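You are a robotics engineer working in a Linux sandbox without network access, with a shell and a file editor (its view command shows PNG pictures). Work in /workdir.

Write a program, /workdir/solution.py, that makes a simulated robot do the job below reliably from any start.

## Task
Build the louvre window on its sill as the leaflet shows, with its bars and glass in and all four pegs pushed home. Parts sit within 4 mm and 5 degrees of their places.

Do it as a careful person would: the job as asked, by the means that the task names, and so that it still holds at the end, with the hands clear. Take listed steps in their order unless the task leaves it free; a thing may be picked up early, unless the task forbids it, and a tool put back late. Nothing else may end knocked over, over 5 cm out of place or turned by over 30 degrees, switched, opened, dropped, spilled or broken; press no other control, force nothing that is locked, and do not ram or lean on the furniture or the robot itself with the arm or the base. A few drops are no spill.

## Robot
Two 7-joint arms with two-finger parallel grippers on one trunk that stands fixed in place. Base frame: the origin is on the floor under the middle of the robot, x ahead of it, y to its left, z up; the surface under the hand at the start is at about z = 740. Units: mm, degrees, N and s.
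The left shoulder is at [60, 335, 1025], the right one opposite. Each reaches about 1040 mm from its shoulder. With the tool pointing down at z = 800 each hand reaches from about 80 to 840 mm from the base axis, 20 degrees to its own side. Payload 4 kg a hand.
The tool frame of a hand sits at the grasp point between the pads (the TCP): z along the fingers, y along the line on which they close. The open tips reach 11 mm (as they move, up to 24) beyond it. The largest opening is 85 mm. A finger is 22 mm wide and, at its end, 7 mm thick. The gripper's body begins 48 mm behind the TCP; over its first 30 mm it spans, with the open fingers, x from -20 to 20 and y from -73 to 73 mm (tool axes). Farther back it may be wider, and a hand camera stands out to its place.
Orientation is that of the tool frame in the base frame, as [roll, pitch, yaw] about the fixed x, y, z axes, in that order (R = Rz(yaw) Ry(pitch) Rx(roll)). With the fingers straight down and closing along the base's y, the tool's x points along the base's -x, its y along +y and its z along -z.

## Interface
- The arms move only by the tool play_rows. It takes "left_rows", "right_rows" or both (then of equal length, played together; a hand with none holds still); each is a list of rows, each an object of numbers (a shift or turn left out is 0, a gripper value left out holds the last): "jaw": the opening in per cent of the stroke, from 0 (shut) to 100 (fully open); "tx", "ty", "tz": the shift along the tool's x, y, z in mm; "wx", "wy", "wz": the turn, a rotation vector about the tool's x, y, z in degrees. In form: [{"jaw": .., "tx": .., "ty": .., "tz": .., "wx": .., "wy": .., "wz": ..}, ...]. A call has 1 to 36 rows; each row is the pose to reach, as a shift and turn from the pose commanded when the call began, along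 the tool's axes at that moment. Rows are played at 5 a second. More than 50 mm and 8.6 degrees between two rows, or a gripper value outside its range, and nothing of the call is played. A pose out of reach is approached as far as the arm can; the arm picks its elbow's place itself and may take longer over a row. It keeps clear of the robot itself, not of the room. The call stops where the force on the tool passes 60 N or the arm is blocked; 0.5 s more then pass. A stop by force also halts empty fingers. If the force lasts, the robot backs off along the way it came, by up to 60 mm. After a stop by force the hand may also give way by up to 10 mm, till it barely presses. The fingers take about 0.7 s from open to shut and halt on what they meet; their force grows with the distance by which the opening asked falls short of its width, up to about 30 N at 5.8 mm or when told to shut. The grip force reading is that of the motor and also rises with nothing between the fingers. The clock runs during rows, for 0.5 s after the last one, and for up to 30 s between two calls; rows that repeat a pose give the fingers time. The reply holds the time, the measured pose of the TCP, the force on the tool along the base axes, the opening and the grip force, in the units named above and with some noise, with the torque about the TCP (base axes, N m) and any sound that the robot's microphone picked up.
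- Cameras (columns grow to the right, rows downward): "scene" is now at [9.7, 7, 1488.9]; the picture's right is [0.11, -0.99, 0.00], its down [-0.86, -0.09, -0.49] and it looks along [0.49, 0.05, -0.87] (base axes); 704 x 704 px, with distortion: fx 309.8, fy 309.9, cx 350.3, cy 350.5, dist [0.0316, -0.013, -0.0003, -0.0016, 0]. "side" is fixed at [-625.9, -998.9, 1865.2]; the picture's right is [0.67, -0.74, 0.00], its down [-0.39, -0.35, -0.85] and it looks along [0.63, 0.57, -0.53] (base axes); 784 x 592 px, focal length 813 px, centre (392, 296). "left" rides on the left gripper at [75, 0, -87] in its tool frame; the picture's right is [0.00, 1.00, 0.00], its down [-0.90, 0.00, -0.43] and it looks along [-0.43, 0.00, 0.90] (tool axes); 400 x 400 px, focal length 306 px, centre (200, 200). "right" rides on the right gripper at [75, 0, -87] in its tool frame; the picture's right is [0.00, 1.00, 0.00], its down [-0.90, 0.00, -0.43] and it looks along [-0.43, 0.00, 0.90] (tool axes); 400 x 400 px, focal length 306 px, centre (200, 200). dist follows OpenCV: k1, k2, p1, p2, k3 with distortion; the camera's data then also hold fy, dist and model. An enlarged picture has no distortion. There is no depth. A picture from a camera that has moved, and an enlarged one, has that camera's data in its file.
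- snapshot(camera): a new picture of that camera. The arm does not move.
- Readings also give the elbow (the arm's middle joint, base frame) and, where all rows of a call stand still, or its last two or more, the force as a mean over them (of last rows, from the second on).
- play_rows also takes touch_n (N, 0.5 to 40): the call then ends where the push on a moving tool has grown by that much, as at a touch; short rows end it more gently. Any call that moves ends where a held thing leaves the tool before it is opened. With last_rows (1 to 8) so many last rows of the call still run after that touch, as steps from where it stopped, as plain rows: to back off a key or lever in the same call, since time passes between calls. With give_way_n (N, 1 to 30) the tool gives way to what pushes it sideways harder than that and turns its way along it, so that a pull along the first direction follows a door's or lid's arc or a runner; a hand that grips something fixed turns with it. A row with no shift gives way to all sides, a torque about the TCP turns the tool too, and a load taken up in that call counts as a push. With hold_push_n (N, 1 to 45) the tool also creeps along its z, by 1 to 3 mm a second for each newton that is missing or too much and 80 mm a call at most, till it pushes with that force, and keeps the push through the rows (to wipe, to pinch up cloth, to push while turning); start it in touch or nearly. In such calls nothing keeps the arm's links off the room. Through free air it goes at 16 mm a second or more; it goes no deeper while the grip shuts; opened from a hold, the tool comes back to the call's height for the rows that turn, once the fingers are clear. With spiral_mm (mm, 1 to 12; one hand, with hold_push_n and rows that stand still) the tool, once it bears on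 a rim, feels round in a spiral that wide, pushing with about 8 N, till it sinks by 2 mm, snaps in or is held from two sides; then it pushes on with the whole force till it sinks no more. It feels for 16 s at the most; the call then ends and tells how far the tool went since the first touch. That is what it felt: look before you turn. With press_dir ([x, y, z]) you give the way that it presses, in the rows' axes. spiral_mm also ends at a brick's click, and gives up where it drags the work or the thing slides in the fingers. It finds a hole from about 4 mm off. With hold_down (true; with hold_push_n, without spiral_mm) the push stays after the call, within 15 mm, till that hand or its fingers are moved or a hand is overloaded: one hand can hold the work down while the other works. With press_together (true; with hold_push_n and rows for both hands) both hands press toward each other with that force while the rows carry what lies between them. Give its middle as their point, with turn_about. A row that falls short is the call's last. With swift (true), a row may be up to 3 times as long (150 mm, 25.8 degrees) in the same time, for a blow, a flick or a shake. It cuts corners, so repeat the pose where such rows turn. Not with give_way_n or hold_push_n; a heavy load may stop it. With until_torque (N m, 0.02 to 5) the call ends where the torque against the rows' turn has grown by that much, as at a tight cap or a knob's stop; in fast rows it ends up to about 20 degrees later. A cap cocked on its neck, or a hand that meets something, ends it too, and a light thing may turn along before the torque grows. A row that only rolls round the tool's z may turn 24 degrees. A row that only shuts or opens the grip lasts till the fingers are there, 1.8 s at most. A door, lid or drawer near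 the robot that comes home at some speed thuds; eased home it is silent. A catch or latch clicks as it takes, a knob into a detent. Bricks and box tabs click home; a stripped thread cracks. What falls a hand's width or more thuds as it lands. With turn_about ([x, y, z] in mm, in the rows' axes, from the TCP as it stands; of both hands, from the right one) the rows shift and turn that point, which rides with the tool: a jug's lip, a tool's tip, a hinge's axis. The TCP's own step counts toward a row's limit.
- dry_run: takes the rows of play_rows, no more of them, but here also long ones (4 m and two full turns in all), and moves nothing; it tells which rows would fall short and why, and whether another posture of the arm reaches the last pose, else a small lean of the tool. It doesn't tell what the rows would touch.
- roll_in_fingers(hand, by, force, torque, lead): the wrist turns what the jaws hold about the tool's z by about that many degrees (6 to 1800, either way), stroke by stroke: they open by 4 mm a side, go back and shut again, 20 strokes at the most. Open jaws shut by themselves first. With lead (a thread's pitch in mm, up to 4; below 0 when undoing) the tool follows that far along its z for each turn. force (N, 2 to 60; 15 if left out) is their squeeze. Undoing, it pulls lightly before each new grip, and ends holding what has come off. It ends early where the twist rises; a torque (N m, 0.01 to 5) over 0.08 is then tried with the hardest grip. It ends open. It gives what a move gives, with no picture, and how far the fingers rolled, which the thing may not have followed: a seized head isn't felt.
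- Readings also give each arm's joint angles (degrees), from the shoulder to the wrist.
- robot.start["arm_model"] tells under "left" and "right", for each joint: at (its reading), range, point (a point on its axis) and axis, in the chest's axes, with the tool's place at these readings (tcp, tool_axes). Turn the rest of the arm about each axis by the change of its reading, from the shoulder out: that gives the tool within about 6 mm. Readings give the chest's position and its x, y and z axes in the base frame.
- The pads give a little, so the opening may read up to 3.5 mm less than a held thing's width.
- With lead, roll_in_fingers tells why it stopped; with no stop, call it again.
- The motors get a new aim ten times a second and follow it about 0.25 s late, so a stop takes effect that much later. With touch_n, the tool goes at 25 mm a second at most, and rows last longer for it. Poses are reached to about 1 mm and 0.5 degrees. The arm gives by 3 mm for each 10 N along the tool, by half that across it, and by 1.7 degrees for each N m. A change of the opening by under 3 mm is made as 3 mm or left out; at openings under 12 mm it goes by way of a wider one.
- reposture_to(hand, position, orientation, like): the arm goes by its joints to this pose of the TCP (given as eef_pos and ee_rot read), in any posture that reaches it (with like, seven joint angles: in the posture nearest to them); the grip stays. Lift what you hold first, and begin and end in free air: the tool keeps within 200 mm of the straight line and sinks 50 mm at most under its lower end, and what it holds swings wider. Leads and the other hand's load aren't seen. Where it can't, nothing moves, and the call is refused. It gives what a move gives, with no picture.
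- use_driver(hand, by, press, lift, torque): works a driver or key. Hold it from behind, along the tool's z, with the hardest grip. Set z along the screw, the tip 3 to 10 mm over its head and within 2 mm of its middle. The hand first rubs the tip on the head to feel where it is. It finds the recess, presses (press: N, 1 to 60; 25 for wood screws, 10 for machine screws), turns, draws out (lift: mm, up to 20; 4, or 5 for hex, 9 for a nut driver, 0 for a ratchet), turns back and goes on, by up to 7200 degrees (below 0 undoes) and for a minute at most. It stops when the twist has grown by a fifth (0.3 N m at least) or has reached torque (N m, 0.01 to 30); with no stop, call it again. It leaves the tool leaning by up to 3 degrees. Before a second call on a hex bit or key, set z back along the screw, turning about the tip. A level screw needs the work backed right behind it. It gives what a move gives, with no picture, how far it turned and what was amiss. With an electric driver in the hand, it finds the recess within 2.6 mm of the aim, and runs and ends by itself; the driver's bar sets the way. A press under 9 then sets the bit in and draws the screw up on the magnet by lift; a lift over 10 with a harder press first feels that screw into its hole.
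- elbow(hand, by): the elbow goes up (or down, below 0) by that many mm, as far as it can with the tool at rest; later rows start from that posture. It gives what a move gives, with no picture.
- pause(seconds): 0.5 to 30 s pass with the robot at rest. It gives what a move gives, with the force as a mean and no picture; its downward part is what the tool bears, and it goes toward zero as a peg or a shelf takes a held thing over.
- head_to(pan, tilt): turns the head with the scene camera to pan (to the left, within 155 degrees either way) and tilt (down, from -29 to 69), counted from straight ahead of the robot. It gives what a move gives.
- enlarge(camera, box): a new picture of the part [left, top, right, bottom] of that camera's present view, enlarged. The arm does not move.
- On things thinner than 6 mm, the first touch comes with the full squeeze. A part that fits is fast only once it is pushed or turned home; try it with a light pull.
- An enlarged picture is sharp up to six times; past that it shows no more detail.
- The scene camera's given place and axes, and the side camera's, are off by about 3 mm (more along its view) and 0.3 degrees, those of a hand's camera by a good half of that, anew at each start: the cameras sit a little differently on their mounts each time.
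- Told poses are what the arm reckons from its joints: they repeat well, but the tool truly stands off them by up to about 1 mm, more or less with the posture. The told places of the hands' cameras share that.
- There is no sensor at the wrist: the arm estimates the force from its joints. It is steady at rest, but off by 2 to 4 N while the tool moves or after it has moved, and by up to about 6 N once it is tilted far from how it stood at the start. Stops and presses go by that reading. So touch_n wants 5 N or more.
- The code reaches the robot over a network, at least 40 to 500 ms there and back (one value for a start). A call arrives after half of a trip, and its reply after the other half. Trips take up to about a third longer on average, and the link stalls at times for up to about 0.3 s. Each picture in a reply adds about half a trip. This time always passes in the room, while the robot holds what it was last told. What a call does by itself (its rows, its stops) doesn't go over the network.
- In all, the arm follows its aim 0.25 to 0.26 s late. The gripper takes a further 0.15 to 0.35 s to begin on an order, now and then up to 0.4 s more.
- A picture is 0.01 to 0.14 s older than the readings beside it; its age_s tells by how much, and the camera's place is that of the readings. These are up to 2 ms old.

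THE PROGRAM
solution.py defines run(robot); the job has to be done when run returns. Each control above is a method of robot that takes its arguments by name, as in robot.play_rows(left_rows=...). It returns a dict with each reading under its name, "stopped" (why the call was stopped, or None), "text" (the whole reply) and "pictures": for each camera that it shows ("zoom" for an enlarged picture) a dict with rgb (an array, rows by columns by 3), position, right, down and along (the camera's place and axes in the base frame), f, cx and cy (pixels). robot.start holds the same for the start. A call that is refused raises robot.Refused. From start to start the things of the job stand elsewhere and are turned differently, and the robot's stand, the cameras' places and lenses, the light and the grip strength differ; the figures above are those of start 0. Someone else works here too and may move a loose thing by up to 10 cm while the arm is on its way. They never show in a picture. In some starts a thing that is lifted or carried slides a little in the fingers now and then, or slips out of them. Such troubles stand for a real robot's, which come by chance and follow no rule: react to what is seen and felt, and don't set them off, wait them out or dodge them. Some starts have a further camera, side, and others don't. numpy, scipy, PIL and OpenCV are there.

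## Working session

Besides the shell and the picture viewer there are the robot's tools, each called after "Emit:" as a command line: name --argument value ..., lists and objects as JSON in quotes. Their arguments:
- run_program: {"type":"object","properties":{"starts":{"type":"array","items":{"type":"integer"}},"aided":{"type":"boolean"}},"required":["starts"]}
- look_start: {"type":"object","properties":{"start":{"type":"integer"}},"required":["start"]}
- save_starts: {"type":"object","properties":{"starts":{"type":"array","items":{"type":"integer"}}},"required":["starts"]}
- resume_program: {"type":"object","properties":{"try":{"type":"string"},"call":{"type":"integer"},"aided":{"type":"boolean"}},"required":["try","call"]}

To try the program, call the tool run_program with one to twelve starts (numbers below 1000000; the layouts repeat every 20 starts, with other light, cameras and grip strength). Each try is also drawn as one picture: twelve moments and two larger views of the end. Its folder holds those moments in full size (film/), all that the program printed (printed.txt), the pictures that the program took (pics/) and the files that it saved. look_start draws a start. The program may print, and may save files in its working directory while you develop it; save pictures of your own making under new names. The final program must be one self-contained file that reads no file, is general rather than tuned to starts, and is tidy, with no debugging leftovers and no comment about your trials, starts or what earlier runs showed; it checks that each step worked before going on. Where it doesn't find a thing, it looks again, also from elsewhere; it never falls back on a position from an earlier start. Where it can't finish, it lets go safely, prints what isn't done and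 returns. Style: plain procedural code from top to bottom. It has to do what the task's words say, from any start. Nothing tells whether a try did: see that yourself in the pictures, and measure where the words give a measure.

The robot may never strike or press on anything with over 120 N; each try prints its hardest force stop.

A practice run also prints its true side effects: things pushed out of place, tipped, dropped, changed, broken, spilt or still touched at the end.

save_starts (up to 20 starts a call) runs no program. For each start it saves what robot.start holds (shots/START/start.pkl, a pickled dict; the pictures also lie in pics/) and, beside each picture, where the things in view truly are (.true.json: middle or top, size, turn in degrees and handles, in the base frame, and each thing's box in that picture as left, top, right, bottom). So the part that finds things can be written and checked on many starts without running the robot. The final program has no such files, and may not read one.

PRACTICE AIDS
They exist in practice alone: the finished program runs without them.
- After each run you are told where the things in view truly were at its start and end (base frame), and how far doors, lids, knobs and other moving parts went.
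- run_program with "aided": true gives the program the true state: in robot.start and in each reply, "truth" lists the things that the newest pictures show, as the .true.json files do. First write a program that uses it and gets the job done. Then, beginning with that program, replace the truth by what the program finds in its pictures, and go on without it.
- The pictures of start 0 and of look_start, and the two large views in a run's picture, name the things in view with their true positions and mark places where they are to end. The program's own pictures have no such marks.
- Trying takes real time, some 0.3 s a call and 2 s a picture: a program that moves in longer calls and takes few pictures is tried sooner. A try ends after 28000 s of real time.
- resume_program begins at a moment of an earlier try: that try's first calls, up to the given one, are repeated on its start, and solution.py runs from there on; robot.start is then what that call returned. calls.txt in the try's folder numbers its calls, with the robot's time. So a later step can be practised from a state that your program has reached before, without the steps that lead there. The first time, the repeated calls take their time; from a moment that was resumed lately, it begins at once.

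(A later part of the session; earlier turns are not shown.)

```bash
cd /workdir; ls; cat build.sh; wc -l dev/*.py; cat dev/10_head.py dev/20_vision.py
```

```text
__pycache__
bak
bak2
bak3
bak4
build.sh
dev
lg.sh
mont.py
pics
prof.py
rl.sh
runs
shots
solution.py
start0
sub.py
#!/bin/bash
# build.sh [pickle-to-resume-from] [extra file] -> dev solution ; build.sh final -> tidy solution
cd /workdir
if [ "$1" = final ]; then cat dev/[1-9]0_*.py | grep -v '#D$' | sed 's/#F //' > solution.py
else (cat dev/[1-9]0_*.py dev/dbg.py; echo "RESUME='$1'"; [ -n "$2" ] && cat $2) > solution.py; fi
python -m py_compile solution.py && wc -l solution.py && python -m pyflakes solution.py 2>/dev/null
   254 dev/10_head.py
   321 dev/20_vision.py
   237 dev/30_motion.py
   160 dev/40_find.py
   169 dev/50_handle.py
   226 dev/60_steps.py
   352 dev/70_recover.py
    68 dev/80_job.py
    18 dev/90_run.py
    47 dev/base0.py
     5 dev/cases.py
    80 dev/dbg.py
    11 dev/fuse.py
    50 dev/ik.py
     7 dev/lay.py
    74 dev/off.py
    27 dev/t1.py
    22 dev/t10.py
    14 dev/t11.py
    30 dev/t12.py
    51 dev/t13.py
    12 dev/t14.py
    16 dev/t15.py
    15 dev/t16.py
    47 dev/t2.py
    23 dev/t20.py
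    34 dev/t21.py
    11 dev/t22.py
    21 dev/t23.py
    29 dev/t24.py
    12 dev/t25.py
    18 dev/t26.py
    30 dev/t27.py
    16 dev/t28.py
    37 dev/t3.py
    18 dev/t4.py
    10 dev/t5.py
    30 dev/t6.py
    13 dev/t7.py
     8 dev/t8.py
    16 dev/t9.py
    65 dev/tools.py
    13 dev/up.py
     5 dev/v.py
  2722 total
"""Builds the louvre window: bars, jambs, sill pegs, glass blades, head rail, head pegs.

Every part has an outline model that is fitted to the edges in the pictures: where it
lies, again in the fingers just before it goes in, and once more where it ends.
Poses are 4 x 4 matrices in the base frame, in mm. The sill's frame has its origin in the
middle of its top, x away from the robot, y along the sill and z up.
"""
import itertools

import cv2
import numpy as np
from scipy.spatial.transform import Rotation

TABLE = 740.0
CLEAR = 1090.0                      # an empty hand at this height passes over everything
UP = np.array([0.0, 0.0, 1.0])
HANDS = ("left", "right")
SIDE = {"left": 1, "right": -1}
SHOULDER = {"left": np.array([60.0, 335.0, 1025.0]), "right": np.array([60.0, -335.0, 1025.0])}
PARKED = [-50.0, 21.0, -61.0, 66.0, 19.0, 103.0, 144.0]     # the joints of an arm with its elbow out
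WRIST = 309.5                       # from the grasp point back to the wrist

FRAME_X = -33.0                     # the plane of the jambs and the head rail, on the sill
JAMB_Y = 139.0
BAR_X, BAR_PITCH = -13.0, 44.0
BAR_LENGTH, BAR_DEPTH = 254.0, 30.0
JAMB_HEIGHT, TENON = 210.0, 29.0
CLIP_LEAN, CLIP_PITCH, CLIP_DEPTH = 30.0, 66.0, 63.5
PEG_HEAD, PEG_SHAFT, PEG_ROOM = 16.0, 50.0, 105.0
ROLLS = (0, -10, 10, -19, 19, -27, 27)  # how far the hand may be rolled about a peg

# Slack: how far a thing may be off, along and about its own axes (mm, degrees).
ON_TABLE = (10, 10, 0, 0, 0, 5)
IN_FINGERS = (4, 1.5, 5, 0.7, 3, 0.7)
LENS = (1, 1, 1, 0.1, 0.1, 0.1)
# The ways in which each kind of part may stand in its seat: how far out to the front, and with what play.
IN_SEAT = {"bar": [(0, (0, 0, 0, 1.8, 1.8, 0))],
           "jamb": [(0, (1, 1, 1.5, 1, 1, 1)), (0, (1, 1, 14, 1, 1, 1))],
           "peg": [(0, (4, 1.5, 1, 0, 0, 4))] + [(out, (4, 2.5, 1, 0, 0, 10)) for out in range(42, 0, -7)],
           "glass blade": [(0, (4, 3, 0, 0, 2, 1))],
           "head rail": [(0, (5, 4, 2, 0.5, 1, 1)), (0, (5, 4, 16, 3.5, 2, 1))]}

GAMMA = 1.8
# Colours, as log(red / green) and log(blue / green) beyond those of the table.
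TINT = {"wood": (0.95, -0.3), "beech": (0.48, -0.13), "glass": (0.1, 0.19), "pane": (0.0, 0.15), "iron": (0.28, 0.12)}

job = {}                            # the robot, its last readings, its cameras and the parts


class Trouble(Exception):
    """A step that did not work, and may be tried again."""


class Lost(Exception):
    """A part that cannot be got back."""


# ---------------------------------------------------------------- geometry

def shift(x=0.0, y=0.0, z=0.0):
    pose = np.eye(4)
    pose[:3, 3] = x, y, z
    return pose


def turn(axis, degrees):
    pose = np.eye(4)
    pose[:3, :3] = Rotation.from_euler(axis, degrees, degrees=True).as_matrix()
    return pose


def from_twist(twist):
    """The pose for a shift (mm) and a rotation vector (degrees)."""
    pose = shift(*twist[:3])
    pose[:3, :3] = Rotation.from_rotvec(twist[3:], degrees=True).as_matrix()
    return pose


def between(start, end):
    """The shift and rotation vector that lead from start to end, in the axes of start."""
    step = inverse(start) @ end
    return np.r_[step[:3, 3], Rotation.from_matrix(step[:3, :3]).as_rotvec(degrees=True)]


def inverse(pose):
    return np.linalg.inv(pose)


def apply(pose, points):
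    return np.asarray(points, float) @ pose[:3, :3].T + pose[:3, 3]


def norm(vector):
    return np.linalg.norm(vector, axis=-1)


def yaw_of(pose):
    return np.degrees(np.arctan2(pose[1, 0], pose[0, 0]))


def level(pose):
    """The pose with its place and heading, stood upright."""
    return shift(*pose[:3, 3]) @ turn("z", yaw_of(pose))


def pointing(lean=0.0, spin=0.0):
    """A tool that points down, spun about its axis, its fingers leaning ahead."""
    return turn("y", -lean) @ turn("z", spin) @ turn("y", 180)


# ---------------------------------------------------------------- models of the parts
# A model has solid boxes that hide what lies behind them, sharp edges (points with
# their directions), round pieces whose outline depends on the view, and spots of colour.

def box(low, high, pose=np.eye(4)):
    low, high = np.array(low, float), np.array(high, float)
    return pose @ shift(*(low + high) / 2), np.abs(high - low) / 2


def box_corners(solid):
    return apply(solid[0], list(itertools.product((-1, 1), repeat=3)) * solid[1])


def line(a, b, step=3.0):
    a, b = np.array(a, float), np.array(b, float)
    count = max(1, int(norm(b - a) / step))
    points = a + np.outer((np.arange(count) + 0.5) / count, b - a)
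    return np.hstack([points, np.tile((b - a) / norm(b - a), (count, 1))])


def box_edges(solid, step=3.0):
    pose, half = solid
    edges = []
    for axis in range(3):
        for a, b in ((1, 1), (1, -1), (-1, 1), (-1, -1)):
            ends = np.roll([[-1, a, b], [1, a, b]], axis, axis=1) * half
            edges.append(line(*apply(pose, ends), step))
    return np.vstack(edges)


def rectangle(pose, half_x, half_y, step=2.0):
    corners = apply(pose, [(-half_x, -half_y, 0), (half_x, -half_y, 0), (half_x, half_y, 0), (-half_x, half_y, 0)])
    return np.vstack([line(corners[i - 1], corners[i], step) for i in range(4)])


def ring(pose, radius, count=20):
    angle = np.arange(count) * 2 * np.pi / count
    cos, sin, zero = np.cos(angle), np.sin(angle), np.zeros(count)
    return np.hstack([apply(pose, radius * np.c_[cos, sin, zero]), np.c_[-sin, cos, zero] @ pose[:3, :3].T])


def turned_piece(pose, profile):
    """Points on a round piece; profile lists (z, radius)."""
    return np.vstack([ring(pose @ shift(z=z), radius, 32)[:, :3] for z, radius in profile])


def model(solids, edges=(), rounds=(), spots=(), tint=None):
    return {"solids": solids, "edges": np.vstack([np.zeros((0, 6)), *edges]), "rounds": rounds,
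            "spots": np.vstack([np.zeros((0, 6)), *spots])[:, :3], "tint": tint}


def beam_model(depth, length, height, middle, mortise, bar_radius, peg_z):
    """The sill or the head rail; the origin is in the middle of its top."""
    solid = box((-depth / 2, -length / 2, -height), (depth / 2, length / 2, 0))
    edges = [box_edges(solid, 5.0)] + [ring(shift(-depth / 2, y, peg_z) @ turn("y", 90), 4.5, 32) for y in (-JAMB_Y, JAMB_Y)]
    for z in (0, -height):
        edges += [rectangle(shift(middle, y, z), mortise[0] / 2, mortise[1] / 2) for y in (-JAMB_Y, JAMB_Y)]
        edges += [ring(shift(middle + BAR_X - FRAME_X, k * BAR_PITCH, z), bar_radius, 14) for k in range(-2, 3)]
    spots = [rectangle(np.eye(4), depth / 2 - 5, length / 2 - 8, 25.0)]
    return model([solid], edges, spots=spots, tint="wood")


def clip_frame(index):
    """A clip's floor in the jamb's frame: z runs out of its mouth, x across it."""
    return shift(6.8, 0, 7.2 + CLIP_PITCH * index) @ turn("y", -CLIP_LEAN)


def jamb_model(side):
    """The left (side 1) or right (-1) jamb; the origin is in the middle of its lower shoulder."""
    top = JAMB_HEIGHT + TENON
    solids = [box((-29, -14, 0), (29, 14, JAMB_HEIGHT)),
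              box((-9, -14, JAMB_HEIGHT), (9, 14, top - 4)), box((-9, -14, 4 - TENON), (9, 14, 0))]
    solids += [box((-6.4, -14 * side, -3), (6.4, -27.4 * side, CLIP_DEPTH), clip_frame(k)) for k in range(3)]
    edges = [box_edges(solid, step) for solid, step in zip(solids, (4, 2, 2, 5, 5, 5))]
    edges += [rectangle(shift(z=z), 6, 11) for z in (top, -TENON)]
    edges += [ring(shift(-9, 0, z) @ turn("y", 90), 5.0) for z in (JAMB_HEIGHT + 15, -15)]
    spots = [line((-24, 8 * side, 10), (-24, 8 * side, JAMB_HEIGHT - 10), 15), line((0, 0, JAMB_HEIGHT), (0, 0, top - 4))]
    return model(solids, edges, spots=spots, tint="wood")


def bar_model():
    """The origin is at the foot."""
    profile = [(0, 2), (5, 5), (BAR_LENGTH - 5, 5), (BAR_LENGTH, 2)]
    return model([box((-3.6, -3.6, 3), (3.6, 3.6, BAR_LENGTH - 3))], rounds=[turned_piece(np.eye(4), profile)], tint="iron")


def peg_model():
    """The origin is under the head; x runs along the shaft."""
    head = turned_piece(turn("y", 90), [(-PEG_HEAD, 6.2), (0.5 - PEG_HEAD, 7.2), (1.5 - PEG_HEAD, 7.7), (-1, 7.7), (0, 7)])
    shaft = turned_piece(turn("y", 90), [(0, 4.1), (PEG_SHAFT - 6, 4.1), (PEG_SHAFT, 2.5)])
    solids = [box((-PEG_HEAD, -5.4, -5.4), (0, 5.4, 5.4)), box((0, -2.9, -2.9), (PEG_SHAFT - 4, 2.9, 2.9))]
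    return model(solids, rounds=[head, shaft], spots=[line((-PEG_HEAD, 0, 0), (-4, 0, 0))], tint="beech")


def blade_model():
    """The origin is in the middle of the lower edge; y runs along the blade."""
    solid = box((-2.5, -123, 0), (2.5, 123, 76))
    edges = [rectangle(shift(z=76), 2.5, 123, 4.0)]
    edges += [rectangle(shift(0, y, 38) @ turn("x", 90), 2.5, 38) for y in (-123, 123)]
    edges += [line((-2.5, y, 76), (2.5, y, 76), 0.6) for y in (-123, 123)]
    return model([solid], edges, spots=[line((0, -122, 76), (0, 122, 76), 6)], tint="glass")


def block_model(length, width, height):
    """A beech holder; the origin is in the middle of its top."""
    solid = box((-length / 2, -width / 2, -height), (length / 2, width / 2, 0))
    spots = [rectangle(np.eye(4), length / 2 - 6, width / 2 - 6, 15.0)]
    return model([solid], [box_edges(solid)], spots=spots, tint="beech")


def fingers_model():
    """The edges of the wide open finger tips that the hand's camera sees, in the tool's frame."""
    lines = [((x, y, -24), (x, y, 6)) for x, y in ((-11, 42.5), (11, 43.9), (11, 49))]
    lines += [((x, y, z), (x, y + 4, z)) for x, y, z in ((-11, 42.5, -26.5), (11, 45, -26.5), (11, 45, 7.3))]
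    lines.append(((-7, 42.5, 11), (7, 42.5, 11)))
    return model([box((-20, -73, -78), (20, 73, -48))], [line(*np.multiply(ends, (1, side, 1)), 1.0) for ends in lines for side in (-1, 1)])


# For each kind of part: the hand that fits it, that tool's pose in the part's frame, and the width gripped.
GRIPS = {"bar": ("right", shift(z=BAR_LENGTH - 12) @ pointing(22), 10),
         "jamb": ("left", shift(z=JAMB_HEIGHT + 7) @ pointing(18), 28),
         "peg": ("right", shift(-19, 0, 12) @ pointing(14), 15),
         "glass blade": ("left", shift(z=64) @ pointing(0, 90), 5),
         "head rail": ("left", shift(z=-6) @ turn("x", -12) @ pointing(0, 90), 58)}


def new_part(name, shape, pose, holder=None):
    """A thing of the job. One that has a holder goes where that goes, and is given in its frame."""
    part = {"name": name, "model": shape, "holder": holder, "pose": holder["pose"] @ pose if holder else pose,
            "home": False, "astray": False}
    job["parts"].append(part)
    return part


def contents(holder):
    return [part for part in job["parts"] if part["holder"] is holder]


def relocate(thing, pose, apart=()):
    """Notes a thing's new pose, and with it those of what it holds, but for the parts listed."""
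    for part in contents(thing):
        if not any(part is other for other in apart):
            part["pose"] = pose @ inverse(thing["pose"]) @ part["pose"]
    thing["pose"] = pose

# ---------------------------------------------------------------- pictures

def lens_pose(camera):
    """Where a camera is told to be now."""
    return job["scene"]["told"] if camera == "scene" else tool_pose(camera) @ job[camera]["on_tool"]


def told_pose(picture):
    pose = shift(*picture["position"])
    pose[:3, :3] = Rotation.from_matrix(np.c_[picture["right"], picture["down"], picture["along"]]).as_matrix()
    return pose


def develop(rgb):
    """Linear light, in which edges lie true, and log brightness, in which shadows matter little."""
    rgb = rgb.astype(np.float32)
    shade = np.log(cv2.GaussianBlur(rgb, (0, 0), 1.0) + 12)
    slopes = [cv2.Sobel(shade, cv2.CV_32F, *way) / 8 for way in ((1, 0), (0, 1))]
    return {"light": cv2.GaussianBlur((rgb + 12) ** GAMMA, (0, 0), 0.8), "size": len(rgb), "slopes": slopes,
            "tints": shade[..., ::2] - shade[..., 1:2],
            "grain": max(0.002, float(np.median(norm(slopes[0][::3, ::3]))))}


def set_up_cameras():
    for camera in ("scene",) + HANDS:
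        picture = job["last"]["pictures"][camera]
        job[camera] = {"told": told_pose(picture), "f": picture["f"], "size": picture["rgb"].shape[0],
                       "centre": np.array([picture["cx"], picture["cy"]]), "mount": np.eye(4)}
        if camera in HANDS:
            tool = tool_pose(camera)
            job[camera].update(pose=tool, model=model([]), trail=[], on_tool=inverse(tool) @ told_pose(picture))


def hand_solids(tool, opening):
    """Rough boxes round a hand: six for its fingers, then its body and its camera."""
    half, tip = opening / 2, finger_reach(opening)
    fingers = [box((-wide, side * half, tip - back), (wide, side * (half + thick), tip - front), tool)
               for wide, thick, front, back in ((11.5, 8, 0, 22), (14, 16, 22, 42), (18, 36, 42, 104)) for side in (-1, 1)]
    return fingers + [box((-46, -46, -350), (46, 46, -80), tool), box((-21, -45 - half, -80), (21, 45 + half, -47), tool),
                      box((20, -20, -140), (100, 20, -80), tool), box((0, -48, -185), (85, 48, -140), tool)]


def arm_solids(hand, own_camera):
    """Rough boxes round an arm, to know what it hides."""
    tool = tool_pose(hand)
    solids = hand_solids(tool, job["last"][hand + "_width"])[:6 if own_camera else None]
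    if not own_camera:
        elbow = np.array(job["last"][hand + "_elbow"])
        for end in (SHOULDER[hand], apply(tool, (0, 0, -310))):
            link = shift(*elbow)
            link[:3, :3] = Rotation.align_vectors([end - elbow], [(0, 0, 1)])[0].as_matrix()
            solids.append(box((-50, -50, -50), (50, 50, norm(end - elbow) + 50), link))
    return solids


def look(camera, points=None, margin=15.0):
    """A picture, enlarged round the given points as far as that shows more."""
    lens = job[camera]
    size, low = lens["size"], np.zeros(2)
    if points is not None:
        seen = apply(inverse(lens_pose(camera) @ lens["mount"]), np.atleast_2d(points))
        depth = np.maximum(seen[:, 2:], 20.0)
        pixels, pad = lens["centre"] + lens["f"] * seen[:, :2] / depth, margin * lens["f"] / depth
        first, last = np.clip((pixels - pad).min(0), 0, size), np.clip((pixels + pad).max(0), 0, size)
        size = np.clip((last - first).max(), size / 6, size)
        low = np.clip((first + last - size) / 2, 0, lens["size"] - size)
    picture = job["robot"].enlarge(camera=camera, box=[float(v) for v in (*low, *(low + size))])["pictures"]["zoom"]
    view = {"camera": camera, "told": told_pose(picture), "f": picture["f"], **develop(picture["rgb"]),
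            "centre": np.array([picture["cx"], picture["cy"]]),
            "arms": [solid for hand in HANDS for solid in arm_solids(hand, hand == camera)]}
    view["pose"] = view["told"] @ lens["mount"]
    if "table" not in lens:
        colours = view["tints"].reshape(-1, 2)
        lens["table"] = np.median(colours[colours[:, 0] < np.percentile(colours[:, 0], 8) + 0.1], axis=0)
    return view


def project(view, points):
    seen = apply(inverse(view["pose"]), points)
    return view["centre"] + view["f"] * seen[..., :2] / np.maximum(seen[..., 2:], 1.0)


def sample(image, pixels):
    pixels = (pixels - 0.5).astype(np.float32)
    return cv2.remap(image, pixels[..., 0], pixels[..., 1], cv2.INTER_LINEAR, borderMode=cv2.BORDER_REPLICATE)


def hidden(points, eye, solids):
    """Which points lie in or behind one of the boxes."""
    covered = np.zeros(len(points), bool)
    for pose, half in solids:
        start = (points - pose[:3, 3]) @ pose[:3, :3]
        ray = (eye - pose[:3, 3]) @ pose[:3, :3] - start + 1e-9
        near, far = (-half + 0.05 - start) / ray, (half - 0.05 - start) / ray
        enter, leave = np.minimum(near, far).max(1), np.maximum(near, far).min(1)
        covered |= (enter < leave) & (leave > 0) & (enter < 1)
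    return covered


def solids_of(part):
    return [(part["pose"] @ pose, half) for pose, half in part["model"]["solids"]]


def members(thing):
    """A hand or a rack that has no model of its own is known by what it holds."""
    return [thing] if thing["model"]["solids"] else contents(thing)


def corners(thing):
    return np.vstack([box_corners(solid) for part in members(thing) for solid in solids_of(part)])


def outline(view, thing, alone=False):
    """The edges that the view should show, in the thing's frame.

    For a thing taken alone, only itself and its contents count as hiding them.
    """
    others = [thing] + contents(thing) if alone else job["parts"]
    cover = [solid for part in others if part["model"]["tint"] != "glass" for solid in solids_of(part)]
    found = [np.zeros((0, 6))]
    for part in members(thing):
        edges = [part["model"]["edges"]]
        for cloud in part["model"]["rounds"]:
            pixels = project(view, apply(part["pose"], cloud)).astype(np.float32)
            hull = cloud[cv2.convexHull(pixels, returnPoints=False)[:, 0]]
            edges += [line(hull[i - 1], hull[i], 2.5) for i in range(len(hull))]
        edges = np.vstack(edges)
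        if not alone:
            pixels = project(view, apply(part["pose"], edges[:, :3]))
            edges = edges[((pixels > 4) & (pixels < view["size"] - 4)).all(1)]
        solids = cover + solids_of(part) + ([] if alone else view["arms"])
        edges = edges[~hidden(apply(part["pose"], edges[:, :3]), view["pose"][:3, 3], solids)]
        seat = inverse(thing["pose"]) @ part["pose"]
        found.append(np.c_[apply(seat, edges[:, :3]), edges[:, 3:] @ seat[:3, :3].T])
    return np.vstack(found)


def match_edges(view, part, reach, contrast=3):
    """Looks to both sides of the part's outline for the picture's edges, reach mm far.

    Gives the outline's points in the part's frame, the way in space that each is measured
    along, and how far that way the picture's edge lies (nan where there is none).
    """
    edges = outline(view, part)
    if len(edges) == 0:
        return np.zeros((0, 3)), np.zeros((0, 3)), np.zeros(0)
    points = apply(part["pose"], edges[:, :3])
    pixels = project(view, points)
    along = project(view, points + 0.1 * edges[:, 3:] @ part["pose"][:3, :3].T) - pixels
    along /= norm(along)[:, None] + 1e-9
    across = np.c_[-along[:, 1], along[:, 0]]
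    seen = apply(inverse(view["pose"]), points)
    scale = view["f"] / seen[:, 2]
    width = max(reach * np.median(scale), 2.0)
    steps = np.arange(-np.ceil(width) - 1, np.ceil(width) + 1.1, 0.5)
    grid = pixels[:, None] + steps[None, :, None] * across[:, None]
    profile = sum(sample(view["light"], grid + k * along[:, None]) for k in (-2, 0, 2))
    profile /= GAMMA * np.exp(np.log(profile).mean(1, keepdims=True))
    slope, steps = norm(profile[:, 2:] - profile[:, :-2]), steps[1:-1]
    before, peak, after = slope[:, :-2], slope[:, 1:-1], slope[:, 2:]
    merit = np.sqrt(peak) * ((peak >= before) & (peak > after) & (peak > contrast * view["grain"]))
    merit *= np.exp(-(steps[1:-1] / width) ** 2)
    best = np.arange(len(points)), merit.argmax(1)
    bend = np.minimum(before[best] - 2 * peak[best] + after[best], -1e-9)
    offset = steps[1:-1][best[1]] + 0.25 * (before[best] - after[best]) / bend
    way = np.c_[across, -(across * seen[:, :2]).sum(1) / seen[:, 2]] @ view["pose"][:3, :3].T
    return edges[:, :3], way, np.where(merit[best] > 0, offset / scale, np.nan)


def support(views, *parts):
    """The share of the parts' visible outline that has an edge in the pictures. That of glass is bright, and blurred by glare."""
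    tolerance, contrast = (1.5, 6) if members(parts[0])[0]["model"]["tint"] == "glass" else (0.8, 3)
    offsets = np.concatenate([match_edges(view, part, 1.25 * tolerance, contrast)[2] for view in views for part in parts])
    return np.sum(np.abs(offsets) < tolerance) / max(len(offsets), 20)


def fit(views, free, reach=3.0, mounts=None, expected=None):
    """Moves parts until their outlines lie on the pictures' edges.

    free lists (part, slack), the slack being how far it may be off its present (or expected)
    pose along and about its own axes. mounts gives a slack to cameras. Gives their fitted mounts.
    """
    mounts = mounts or {}
    seats = {view["camera"]: inverse(view["told"]) @ view["pose"] for view in views}
    nodes = [part for part, _ in free] + [{"pose": seats[camera]} for camera in mounts]
    slack = np.concatenate([np.array(s, float) for s in [s for _, s in free] + list(mounts.values())]) + 1e-4
    priors = (expected or [part["pose"] for part, _ in free]) + [job[camera]["mount"] for camera in mounts]
    column = {camera: 6 * (len(free) + i) for i, camera in enumerate(mounts)}
    for reach in np.geomspace(reach, 1.0, 6):
        rows, offsets = [], []
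        for view in views:
            for i, (part, _) in enumerate(free):
                points, way, offset = match_edges(view, part, reach)
                found = np.isfinite(offset)
                points, way = points[found], way[found]
                row = np.zeros((len(points), len(slack)))
                local = way @ part["pose"][:3, :3]
                row[:, 6 * i:6 * i + 6] = np.c_[local, np.radians(np.cross(points, local))]
                if view["camera"] in mounts:
                    seen, local = apply(inverse(view["pose"]) @ part["pose"], points), way @ view["pose"][:3, :3]
                    first = column[view["camera"]]
                    row[:, first:first + 6] = -np.c_[local, np.radians(np.cross(seen, local))]
                rows.append(row)
                offsets.append(offset[found])
        rows, offsets = np.vstack(rows), np.concatenate(offsets)
        drift = np.concatenate([between(prior, node["pose"]) for prior, node in zip(priors, nodes)])
        step = np.zeros(len(slack))
        for spread in reach * np.array([1, 0.5, 0.3, 0.25, 0.25]):
            weighted = rows.T / (1 + ((offsets - rows @ step) / spread) ** 2) ** 2
            step = np.linalg.solve(weighted @ rows + np.diag(slack ** -2), weighted @ offsets - drift / slack ** 2)
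        for node, twist in zip(nodes, step.reshape(-1, 6)):
            relocate(node, node["pose"] @ from_twist(twist), apart=nodes)
        for view in views:
            if view["camera"] in mounts:
                view["pose"] = view["told"] @ nodes[column[view["camera"]] // 6]["pose"]
    return {camera: nodes[first // 6]["pose"] for camera, first in column.items()}


def edge_distances(view):
    """For eight directions, each pixel's distance from the nearest edge of that direction."""
    if "distances" not in view:
        dx, dy = view["slopes"]
        strongest = np.argmax(dx ** 2 + dy ** 2, axis=2)[..., None]
        dx, dy = (np.take_along_axis(slope, strongest, 2)[..., 0] for slope in (dx, dy))
        counts = [np.clip(slope * 20 / view["grain"], -30000, 30000).astype(np.int16) for slope in (dx, dy)]
        edges = cv2.Canny(*counts, 50, 100, L2gradient=True) > 0
        direction = np.arctan2(dy, dx) * 8 / np.pi
        maps = [~(edges & (np.abs((direction - k) % 8 - 4) < 0.9)) for k in range(8)]
        view["distances"] = np.stack([cv2.distanceTransform(m.astype(np.uint8), cv2.DIST_L2, 3) for m in maps])
    return view["distances"]


def rate_poses(view, pose, edges, spots, twists, grain, weights=None):
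    """How well the edges and the spots of colour would match the view at each twist from the pose."""
    seen_from = inverse(view["pose"]) @ pose
    turns = (seen_from[:3, :3] @ Rotation.from_rotvec(twists[:, 3:], degrees=True).as_matrix()).astype(np.float32)
    origins = apply(seen_from, twists[:, :3]).astype(np.float32)[:, :, None]

    def place(points):
        seen = turns @ points.T.astype(np.float32) + origins
        scale = np.float32(view["f"]) / np.maximum(seen[:, 2], 1)
        u, v = seen[:, 0] * scale + np.float32(view["centre"][0]), seen[:, 1] * scale + np.float32(view["centre"][1])
        inside = (u > 0) & (v > 0) & (u < view["size"]) & (v < view["size"])
        return u, v, (v.astype(int) * inside, u.astype(int) * inside), inside, scale

    u, v, pixel, inside, scale = place(edges[:, :3])
    u2, v2 = place(edges[:, :3] + edges[:, 3:])[:2]
    direction = np.rint(np.arctan2(v2 - v, u2 - u) * (8 / np.pi)).astype(int) % 8
    distance = edge_distances(view)[(direction, *pixel)] / (grain * scale + 1)
    rating = np.average(np.maximum(1 - distance, 0) * inside, 1, weights)
    for tint, points in spots.items():
        _, _, pixel, inside, _ = place(points)
        rating *= 0.2 + 0.8 * (likeness(view, tint)[pixel] * inside).mean(1)
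    return rating


def likeness(view, tint):
    """How much each pixel has that colour, from 0 to 1."""
    if tint not in view:
        off = view["tints"] - job[view["camera"]]["table"] - TINT[tint]
        view[tint] = np.exp(-(norm(off) / (0.1 + 0.25 * norm(TINT[tint]))) ** 4)
        if tint == "iron":
            view[tint] *= view["light"][..., 1] < np.median(view["light"][..., 1])
    return view[tint]


def coloured(view, part):
    """The share of the part's spots that have its colour in the view."""
    pixels = project(view, apply(part["pose"], part["model"]["spots"]))
    return sample(likeness(view, part["model"]["tint"]), pixels[None]).mean()


def search(views, thing, span):
    """Moves the thing to its best match within span, along and about its own axes."""
    random, span = np.random.default_rng(0), np.array(span, float)
    wide = span[:3].max() > 30
    shown = [(view, outline(view, thing, alone=wide)) for view in views]
    shown = [(view, random.permutation(edges)[:160], len(edges)) for view, edges in shown if len(edges) > 5]
    if not shown:
        return
    spots = {}
    if wide and members(thing)[0]["model"]["tint"]:
        points = [apply(inverse(thing["pose"]) @ part["pose"], part["model"]["spots"]) for part in members(thing)]
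        spots[members(thing)[0]["model"]["tint"]] = random.permutation(np.vstack(points))[:40]
    points = np.vstack([edges for _, edges, _ in shown])[:, :3]
    levers = np.r_[1, 1, 1, [np.radians(norm(np.delete(points, axis, 1)).max()) for axis in range(3)]]
    twists = random.uniform(-span, span, (40000 if wide else 3000, 6))
    twists[0] = 0
    for grain in (12, 6, 3, 1.5) if wide else (5, 2.5, 1.2):
        rating = sum(count * np.concatenate([rate_poses(view, thing["pose"], edges, spots, twists[i:i + 4000], grain)
                                             for i in range(0, len(twists), 4000)]) for view, edges, count in shown)
        best = twists[np.argsort(-rating)[:100]]
        jitter = random.normal(0, grain / 3, (3000, 6)) / levers
        twists = np.clip(np.vstack([best, np.repeat(best, 30, axis=0) + jitter]), -span, span)
    relocate(thing, thing["pose"] @ from_twist(best[0]))


def measure(views, thing, span, slack):
    """Finds a thing's pose within span of where it is expected. Gives the share of its outline that is seen there."""
    expected = thing["pose"]
    search(views, thing, span)
    fit(views, [(thing, slack)], 2.0, expected=[expected])
    return support(views, thing)


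def measure_about(views, part, pivot, span, slack):
    """Measures a part, with the span and the slack given along and about the axes of the pivot."""
    holder, part["holder"] = part["holder"], {"pose": pivot, "model": model([])}
    seen = measure(views, part["holder"], span, slack)
    part["holder"] = holder
    return seen


def align(view, anchor, span):
    """Roughly corrects a view's pose, so that it shows the anchor where that is known to be."""
    pose = anchor["pose"]
    if len(outline(view, anchor)) >= 15:
        search([view], anchor, span)
        view["pose"] = pose @ inverse(anchor["pose"]) @ view["pose"]
        relocate(anchor, pose)
```

```bash
cd /workdir; cat dev/30_motion.py dev/40_find.py
```

```text
# ---------------------------------------------------------------- motion

def tool_pose(hand):
    pose = shift(*job["last"][hand + "_eef_pos"])
    pose[:3, :3] = Rotation.from_euler("xyz", job["last"][hand + "_ee_rot"], degrees=True).as_matrix()
    return pose


def finger_reach(opening):
    """How far the finger tips lie beyond the grasp point."""
    return 24 - 57 * (1 - np.sqrt(1 - (opening / 114 - 0.1) ** 2))


def call(control, **arguments):
    """Works a control of the robot, and makes sure that the hands still hold their parts."""
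    reply = getattr(job["robot"], control)(**arguments)
    job["last"] = {**job["last"], **reply}
    for hand in HANDS:
        relocate(job[hand], tool_pose(hand))
        for part in contents(job[hand]):
            if reply[hand + "_width"] < job[hand]["width"] - 3:
                part.update(holder=None, astray=True)
                set_jaws(hand, job[hand]["width"] + 12)
                raise Trouble("the %s slipped out of the fingers" % part["name"])
    return reply


def path(start, poses, stride):
    """Even steps along straight legs through the poses, with a rest at each corner."""
    steps = []
    for pose in poses:
        twist = between(start, pose)
        count = int(np.ceil(max(norm(twist[:3]) / stride, norm(twist[3:]) / 7.5)))
        steps += [start @ from_twist(twist * (i + 1) / count) for i in range(count)] + [pose]
        start = pose
    return steps


def as_row(start, end):
    return dict(zip(("tx", "ty", "tz", "wx", "wy", "wz"), map(float, between(start, end))))


def play(hand, start, steps, opening=None, **options):
    """Plays the steps as rows. Tells whether they ran to their end."""
    while steps:
        batch, steps = steps[:36], steps[36:]
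        rows = [as_row(start, step) for step in batch]
        if opening is not None:
            rows = [{**row, "jaw": float(min(opening / 0.85, 100))} for row in rows]
        reply = call("play_rows", **{hand + "_rows": rows}, **options)
        if reply["stopped"]:
            call("pause", seconds=0.5)
        if reply["stopped"] or "out of reach" in reply["text"]:
            return False
        start = batch[-1]
    return True


def follow(hand, steps, opening=None):
    """Plays the steps through free air, going on past one that lies a little out of reach. Tells whether it got there."""
    for _ in range(4):
        steps = path(tool_pose(hand), steps[:1], 45.0)[:-2] + steps
        done = play(hand, tool_pose(hand), steps, opening)
        misses = np.array([norm(between(step, tool_pose(hand))) for step in steps])
        job[hand]["trail"] += steps[:misses.argmin() + 1]
        if misses[-1] > 5: note("SHORT", hand, fmt(between(steps[-1], tool_pose(hand))), job["last"][hand + "_joint angles"], DBG["reply"]["text"].count("out of reach"))  #D
        if done or misses.min() > 45 or "out of reach" not in job["last"]["text"]:
            return done
        steps = steps[misses.argmin() + 2:] or steps[-1:]
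    return False


def move(hand, *poses, stride=40.0, opening=None):
    """Moves the tool through free air, by way of the poses."""
    if max(strain(hand, pose) for pose in poses) > 12: note("STRAIN", hand, fmt([strain(hand, pose) for pose in poses]))  #D
    follow(hand, path(tool_pose(hand), poses, stride), opening)
    if norm(between(poses[-1], tool_pose(hand))) > 15:
        raise Trouble("the %s arm did not get where it was sent" % hand)


def settle(hand, goal, point=(0, 0, 0)):
    """Moves the tool to the goal nearby, and a point that rides with it exactly so."""
    move(hand, goal, stride=10.0)
    for _ in range(2):
        miss = apply(goal, point) - apply(tool_pose(hand), point)
        if norm(miss) > 0.6:
            move(hand, shift(*miss) @ tool_pose(hand))


def feel(hand, goal, force, stride=2.0):
    """Moves the tool until it meets something. Tells whether it reached the goal first."""
    return play(hand, tool_pose(hand), path(tool_pose(hand), [goal], stride), touch_n=force)


def wiggle(hand, way, radius):
    """Moves the tool in small circles while it presses lightly along the way."""
    start = tool_pose(hand)
    way = way @ start[:3, :3]
    axes = Rotation.align_vectors([way], [UP])[0].as_matrix()
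    circles = [(min(i, 24 - i, 3) / 3 * radius, i * np.pi / 6) for i in range(1, 25)]
    steps = [start @ shift(*axes @ (r * np.cos(angle), r * np.sin(angle), 0)) for r, angle in circles]
    play(hand, start, steps, hold_push_n=6, press_dir=way.tolist())


def press(way, distance, force):
    """Presses the right hand along the way until it stands firm about distance mm ahead, with that force at most.

    The left hand bears the push. The arms give under it, so after each step they are driven back
    toward their lines, and in the end they are eased off together. What sticks is rocked from side to side.
    """
    def readings(name):
        return np.array([job["last"][hand + name] for hand in HANDS])

    def drive(steps, shares, rocking=0.0):
        aims[:] += steps
        shifts = np.multiply.outer(shares, steps)
        shifts[:, 1] += rocking
        rows = {hand + "_rows": [as_row(tools[i], shift(*step) @ tools[i]) for step in shifts[:, i]] for i, hand in enumerate(HANDS)}
        return not call("play_rows", **rows)["stopped"]

    tools, origins, unloaded = [tool_pose(hand) for hand in HANDS], readings("_eef_pos"), readings("_force")
    phase = np.arange(1, 13) * np.pi / 6
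    figure = 5 * np.outer(np.sin(phase), np.cross(UP, way)) + 3 * np.outer(np.sin(2 * phase), UP)
    aims, before = np.zeros((2, 3)), 0.0
    for _ in range(50):
        gone, load = readings("_eef_pos") - origins, readings("_force") - unloaded
        depth = (gone[1] - gone[0]) @ way
        note("press", fmt(gone), fmt(aims - gone), fmt(load), job["last"]["left_ee_rot"], job["last"]["right_ee_rot"])  #D
        if norm(load).max() > force * (1 if depth < distance else 0.75) or norm(aims - gone).max() > 36 or depth > distance + 8:
            break
        across = 0.15 * load - 0.5 * gone
        along = [-1.5 * gone[0] @ way, 2.2 + np.clip(depth - before, 0, 2)]
        stuck = depth - before < 0.7 and norm(load[1]) > 20
        before = depth
        if not drive(across + np.outer(along - across @ way, way), *((np.ones(12), figure) if stuck else ([0.7, 1],))):
            return
    drive(readings("_eef_pos") - origins - aims, np.r_[1:9, 8] / 8)
    note("eased", "%.1f of %.1f" % (depth, distance), fmt(readings("_eef_pos") - origins), fmt(readings("_force") - unloaded), job["last"]["right_joint angles"])  #D


def set_jaws(hand, opening):
    """Opens or shuts the fingers to that many mm, and gives their opening."""
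    call("play_rows", **{hand + "_rows": [{"jaw": float(min(opening / 0.85, 100))}] * 2})
    return job["last"][hand + "_width"]


def raised(pose, by):
    return shift(z=by) @ pose


def backed(tool, by):
    """The tool's pose, drawn back upward in the plane between its fingers."""
    way = UP - tool[:3, 1] * tool[2, 1]
    return shift(*way * by / norm(way)) @ tool


def strain(hand, pose):
    """How far the arm would be stretched or folded beyond its easy reach."""
    reach = norm(apply(pose, (0, 0, -WRIST)) - SHOULDER[hand])
    return max(255 - reach, reach - 680, 0)


def aloft(hand, pose, height):
    """The tool's pose, raised to that height. Unless it bears a large part, it is tipped as its reach requires."""
    pose = raised(pose, max(height - pose[2, 3], 0))
    if any(part["name"] != "peg" for part in contents(job[hand])):
        return pose
    tipped = [pose @ turn("y", angle) for angle in (0, 15, -15, 30, -30)]
    tipped += [shift(*pose[:3, 3]) @ turn("y", -angle) @ shift(*-pose[:3, 3]) @ pose for angle in (10, 20, 30)]
    tipped += [pose @ turn("y", angle) for angle in (45, -45)]
    return min(tipped, key=lambda tool: strain(hand, tool) + 999 * (tool[2, 2] > -0.45))


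def wrist_turn(hand, tools, near=20.0):
    """About how far the last joint is turned at each pose of the tool, and the tool's spin that goes with that."""
    x, y, _ = (tools[..., :3, 3] - SHOULDER[hand]).T
    heading = np.degrees(np.arctan2(y, x))
    spin = np.degrees(np.arctan2(-tools[..., 1, 0] - tools[..., 0, 1], tools[..., 1, 1] - tools[..., 0, 0]))
    joint = (PARKED[6] - SIDE[hand] * (spin - heading) - near + 180) % 360 - 180 + near
    return joint, heading + SIDE[hand] * (PARKED[6] - joint)


def turning(hand, start, end):
    """Poses from start to end, which turn the hand the way round that its last joint can go."""
    spins = wrist_turn(hand, start, 10 + job["last"][hand + "_joint angles"][6] / 3.5)[1], wrist_turn(hand, end)[1]
    ends = [np.r_[between(np.eye(4), pose @ inverse(pointing(0, spin))), spin] for pose, spin in zip((start, end), spins)]
    return [from_twist(step[:6]) @ pointing(0, step[6]) for step in np.linspace(*ends, 2 + int(np.ptp(spins) / 120))]


def route(hand, goal, height=CLEAR):
    """The poses that lead up and over everything on the table, to above the goal."""
    return turning(hand, aloft(hand, tool_pose(hand), height), aloft(hand, goal, height))


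def travel(hand, goal, opening=None, height=CLEAR):
    twist = between(tool_pose(hand), goal)
    near = norm(tool_pose(hand)[:2, 3] - goal[:2, 3]) < 15 and norm(twist[3:]) < 10
    move(hand, *([] if near else route(hand, goal, height)), goal, opening=opening)


def can_follow(hand, poses):
    rows = [as_row(tool_pose(hand), pose) for pose in poses]
    text = job["robot"].dry_run(**{hand + "_rows": rows})["text"]
    if "short" in text: note("DRY", hand, len(rows), text[:300].replace("\n", " "))  #D
    return "short" not in text


def descend(hand, goal):
    """Comes down the last of the way to the goal, feeling for what may be in between."""
    if not feel(hand, goal, 10, stride=5.0):
        raise Trouble("something is in the way of the %s hand" % hand)


def parking(hand):
    return shift(450, 410 * SIDE[hand], 1180) @ pointing(0, 30 * SIDE[hand])


def park():
    """Puts the empty hands out of the way, their elbows out of the head's view."""
    for hand, side in SIDE.items():
        if contents(job[hand]):
            continue
        goal = parking(hand)
        try:
            if norm(between(tool_pose(hand), goal)) > 10:
                travel(hand, goal)
        except Trouble:
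            if tool_pose(hand)[2, 3] < CLEAR + 40:
                raise
        if np.abs(np.subtract(job["last"][hand + "_joint angles"], PARKED)).max() > 35:
            note("reposture", hand, job["last"][hand + "_joint angles"], job["last"][hand + "_elbow"])  #D
            try:
                call("reposture_to", hand=hand, position=goal[:3, 3].tolist(), orientation=[180.0, 0.0, side * -150.0], like=PARKED)
            except job["robot"].Refused as refusal:
                print("The %s arm keeps its posture: %s" % (hand, refusal))
            note("    ->", job["last"][hand + "_joint angles"], job["last"][hand + "_elbow"], pp(tool_pose(hand)))  #D

# ---------------------------------------------------------------- finding things

def spot(views, thing, span=(8, 8, 0, 0, 0, 3)):
    """Fits a thing that stands on the table to the views. Tells whether it is there; if not, it keeps its pose."""
    before = thing["pose"]
    there = measure(views, thing, span, ON_TABLE) > 0.55
    note("spot", thing["name"], [v["id"] for v in views], pp(thing["pose"]), fmt(between(before, thing["pose"])), "%.2f" % support(views, thing))  #D
    if not there:
        draw(views, [thing])  #D
        relocate(thing, before)
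    return there


def find(thing):
    """Searches the table round a thing with the head's camera and, failing that, with a free hand's."""
    span = (200, 170, 0, 0, 0, 45)
    park()
    region = [corners(thing) + (x, y, 0) for x in (-span[0], span[0]) for y in (-span[1], span[1])]
    if spot([look("scene", np.vstack(region))], thing, span):
        spot([look("scene", corners(thing), 30)], thing)
        return
    x, y = thing["pose"][:2, 3]
    hand, side = ("left", 1) if y > 0 else ("right", -1)
    for ahead in () if contents(job[hand]) else (0, -100, 100):
        travel(hand, shift(x + ahead - 100, y, 1170) @ pointing(0, 15 * side))
        if spot([look(hand)], thing, span):
            return
    raise Trouble("cannot find the " + thing["name"])


def survey():
    """Finds the sill, the rail and the holders of the other parts, each on its side of the table."""
    sill = new_part("sill", beam_model(124, 370, 40, FRAME_X, (18.8, 28.8), 5.25, -15), shift(550, 30, TABLE + 40))
    rail = new_part("head rail", beam_model(58, 350, 32, 0, (19.6, 29.6), 6.4, -16), shift(450, 30, TABLE + 32))
    rack = new_part("bar rack", block_model(220, 80, 40), shift(520, -220, TABLE + 40))
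    block = new_part("peg block", block_model(55, 128, 37), shift(520, -340, TABLE + 37))
    stand = new_part("jamb stand", block_model(220, 80, 40), shift(520, 300, TABLE + 40))
    crate = new_part("rack of glass", model([]), shift(550, 450, TABLE + 10))
    job.update(sill=sill, rail=rail, rack=rack, block=block, stand=stand)
    job["bars"] = [new_part("bar", bar_model(), shift(42 * k, 0, -32), rack) for k in range(-2, 3)]
    job["jambs"] = [new_part("jamb", jamb_model(side), shift(-60 * side), stand) for side in (1, -1)]
    job["blades"] = [new_part("glass blade", blade_model(), shift(0, y) @ turn("z", 90), crate) for y in (-36, 0, 36)]
    job["pegs"] = [new_part("peg", peg_model(), shift(-27.5, y, -14), block) for y in (-48, -16, 16, 48)]
    things = [sill, rail, rack, block, stand]
    for thing in things:
        find(thing)
    calibrate(things)
    find(crate)


def calibrate(things):
    """Fits the cameras' mounts, so that all their views agree on the things on the table."""
    sill, rail = things[:2]
    for _ in range(3):
        close = []
        middle = (sill["pose"][:3, 3] + rail["pose"][:3, 3]) / 2
        for hand, side in (("right", -1), ("left", 1)):
            close.append(look(hand))
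            for yaw, back, aside, lean in ((-15, 30, 80, 0), (15, 120, 0, 15), (75, 40, 30, 0)):
                move(hand, shift(middle[0] - back, middle[1] + side * aside, CLEAR) @ turn("z", side * yaw) @ pointing(lean))
                close.append(look(hand))
            park()
        far = [look("scene", np.vstack([corners(thing) for thing in group]), 30) for group in (things[:2], things[2:4], things[4:])]
        if fit_mounts(close, far, things):
            return
        for camera in ("scene",) + HANDS:
            job[camera]["mount"] = np.eye(4)
        for thing in things:
            find(thing)
    raise Trouble("the cameras do not agree on where the things are")


def fit_to_fingers(views):
    """Shifts a hand's camera on its mount until it shows the open fingers where they are."""
    hand, found = views[0]["camera"], []
    fingers, told = {"model": fingers_model(), "pose": np.eye(4)}, job[hand]["on_tool"]
    for x, z in itertools.product((0, -2.5, 2.5), repeat=2):
        own = [{**view, "told": told, "pose": told @ job[hand]["mount"] @ shift(x, 0, z), "arms": []} for view in views]
        mount = fit(own, [(fingers, np.zeros(6))], 2.5, {hand: (3, 3, 3, 0, 0, 0)})[hand]
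        found.append((support(own, fingers), mount))
        if found[-1][0] > 0.96:
            break
    job[hand]["mount"] = max(found, key=lambda result: result[0])[1]
    for view in views:
        view["pose"] = view["told"] @ job[hand]["mount"]


def fit_mounts(close, far, things):
    """Places the things by the hands' views, and the head's camera by the things. Tells whether the views then agree."""
    free = [(thing, ON_TABLE) for thing in things]
    for thing in things:
        search(close, thing, (25, 25, 0, 0, 0, 2))
    for reach in (5.0, 3.0, 2.0):
        for views in (close[:4], close[4:]):
            fit_to_fingers(views)
        for hand, mount in fit(close, free, reach, {hand: (0, 0, 0, 0.3, 0.3, 0.3) for hand in HANDS}).items():
            job[hand]["mount"] = mount
    align(far[0], things[0], (25, 25, 0, 0, 0, 2))
    for view in far:
        view["pose"] = far[0]["pose"]
    for reach in (5.0, 2.0):
        mounts = fit(close + far, free, reach, {"scene": (3, 3, 6, 0.3, 0.3, 0.3)})
    agreement = [support(views, thing) for views in (close[:4], close[4:], far) for thing in things[:2]]
    job["scene"]["mount"] = mounts["scene"]
    for camera in ("scene",) + HANDS: note("mount", camera, pp(job[camera]["mount"]))  #D
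    for thing in things: note(thing["name"], pp(thing["pose"]), fmt([support([v], thing) for v in close + far], 2))  #D
    note("agreement", fmt(agreement, 2))  #D
    return min(agreement) > 0.6


def window_corners():
    """The corners of the room that the window and its pegs take up."""
    return apply(job["sill"]["pose"], [(x, y, z) for x, z in ((62, 0), (-122, -40), (FRAME_X, 245)) for y in (-185, 185)])


def view_window():
    """A picture of the window with the arms out of the way; the sill and a head rail on it are fitted to it."""
    sill, rail = job["sill"], job["rail"]
    for _ in range(2):
        park()
        views = [look("scene", window_corners(), 20)]
        if spot(views, sill):
            if rail["home"]:
                measure(views, rail, (4, 4, 2, 1, 1, 1), (2, 2, 0.3, 0.3, 0.3, 0.5))
            return views
        find(sill)
    raise Trouble("cannot see the sill")


def seat_of(part):
    """Where a part belongs, on the sill or the head rail as that stands now."""
    return part["beam"]["pose"] @ part["seat"]


def inspect(views, part):
    """Looks for a part in its seat, where it then counts as held by the sill. Tells whether it is home."""
    before, found = part["pose"], []
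    for out, play in IN_SEAT[part["name"]]:
        part["pose"] = seat_of(part) @ shift(-out)
        found.append((measure_about(views, part, seat_of(part), play, np.array(play) / 2 + 0.3), part["pose"]))
        if found[-1][0] > 0.95:
            break
    seen, part["pose"] = max(found, key=lambda result: result[0])
    off = between(seat_of(part), part["pose"])
    note("inspect", part["name"], views[0]["id"], fmt(off), fmt([f[0] for f in found], 2), part["name"] == "bar" or "%.2f" % coloured(views[0], part)); draw(views, [job["sill"], part])  #D
    if seen > 0.6 and (part["name"] not in ("peg", "glass blade") or coloured(views[0], part) > 0.55):
        part.update(holder=job["sill"], astray=False, home=max(abs(off[0]), abs(off[1]) - 1, off[2]) < 2.5 and not part.get("loose"))
    else:
        part.update(holder=None, astray=True, home=False, pose=before)
    return part["home"]


def find_rail():
    """Finds the head rail where it lies flat, on the table or on the stand of the jambs."""
    rail = job["rail"]
    height = rail["pose"][2, 3] - TABLE
    rail.update(pose=raised(level(rail["pose"]), (72 if height > 52 else 32) - height), astray=True)
    find(rail)
    rail["astray"] = False
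```

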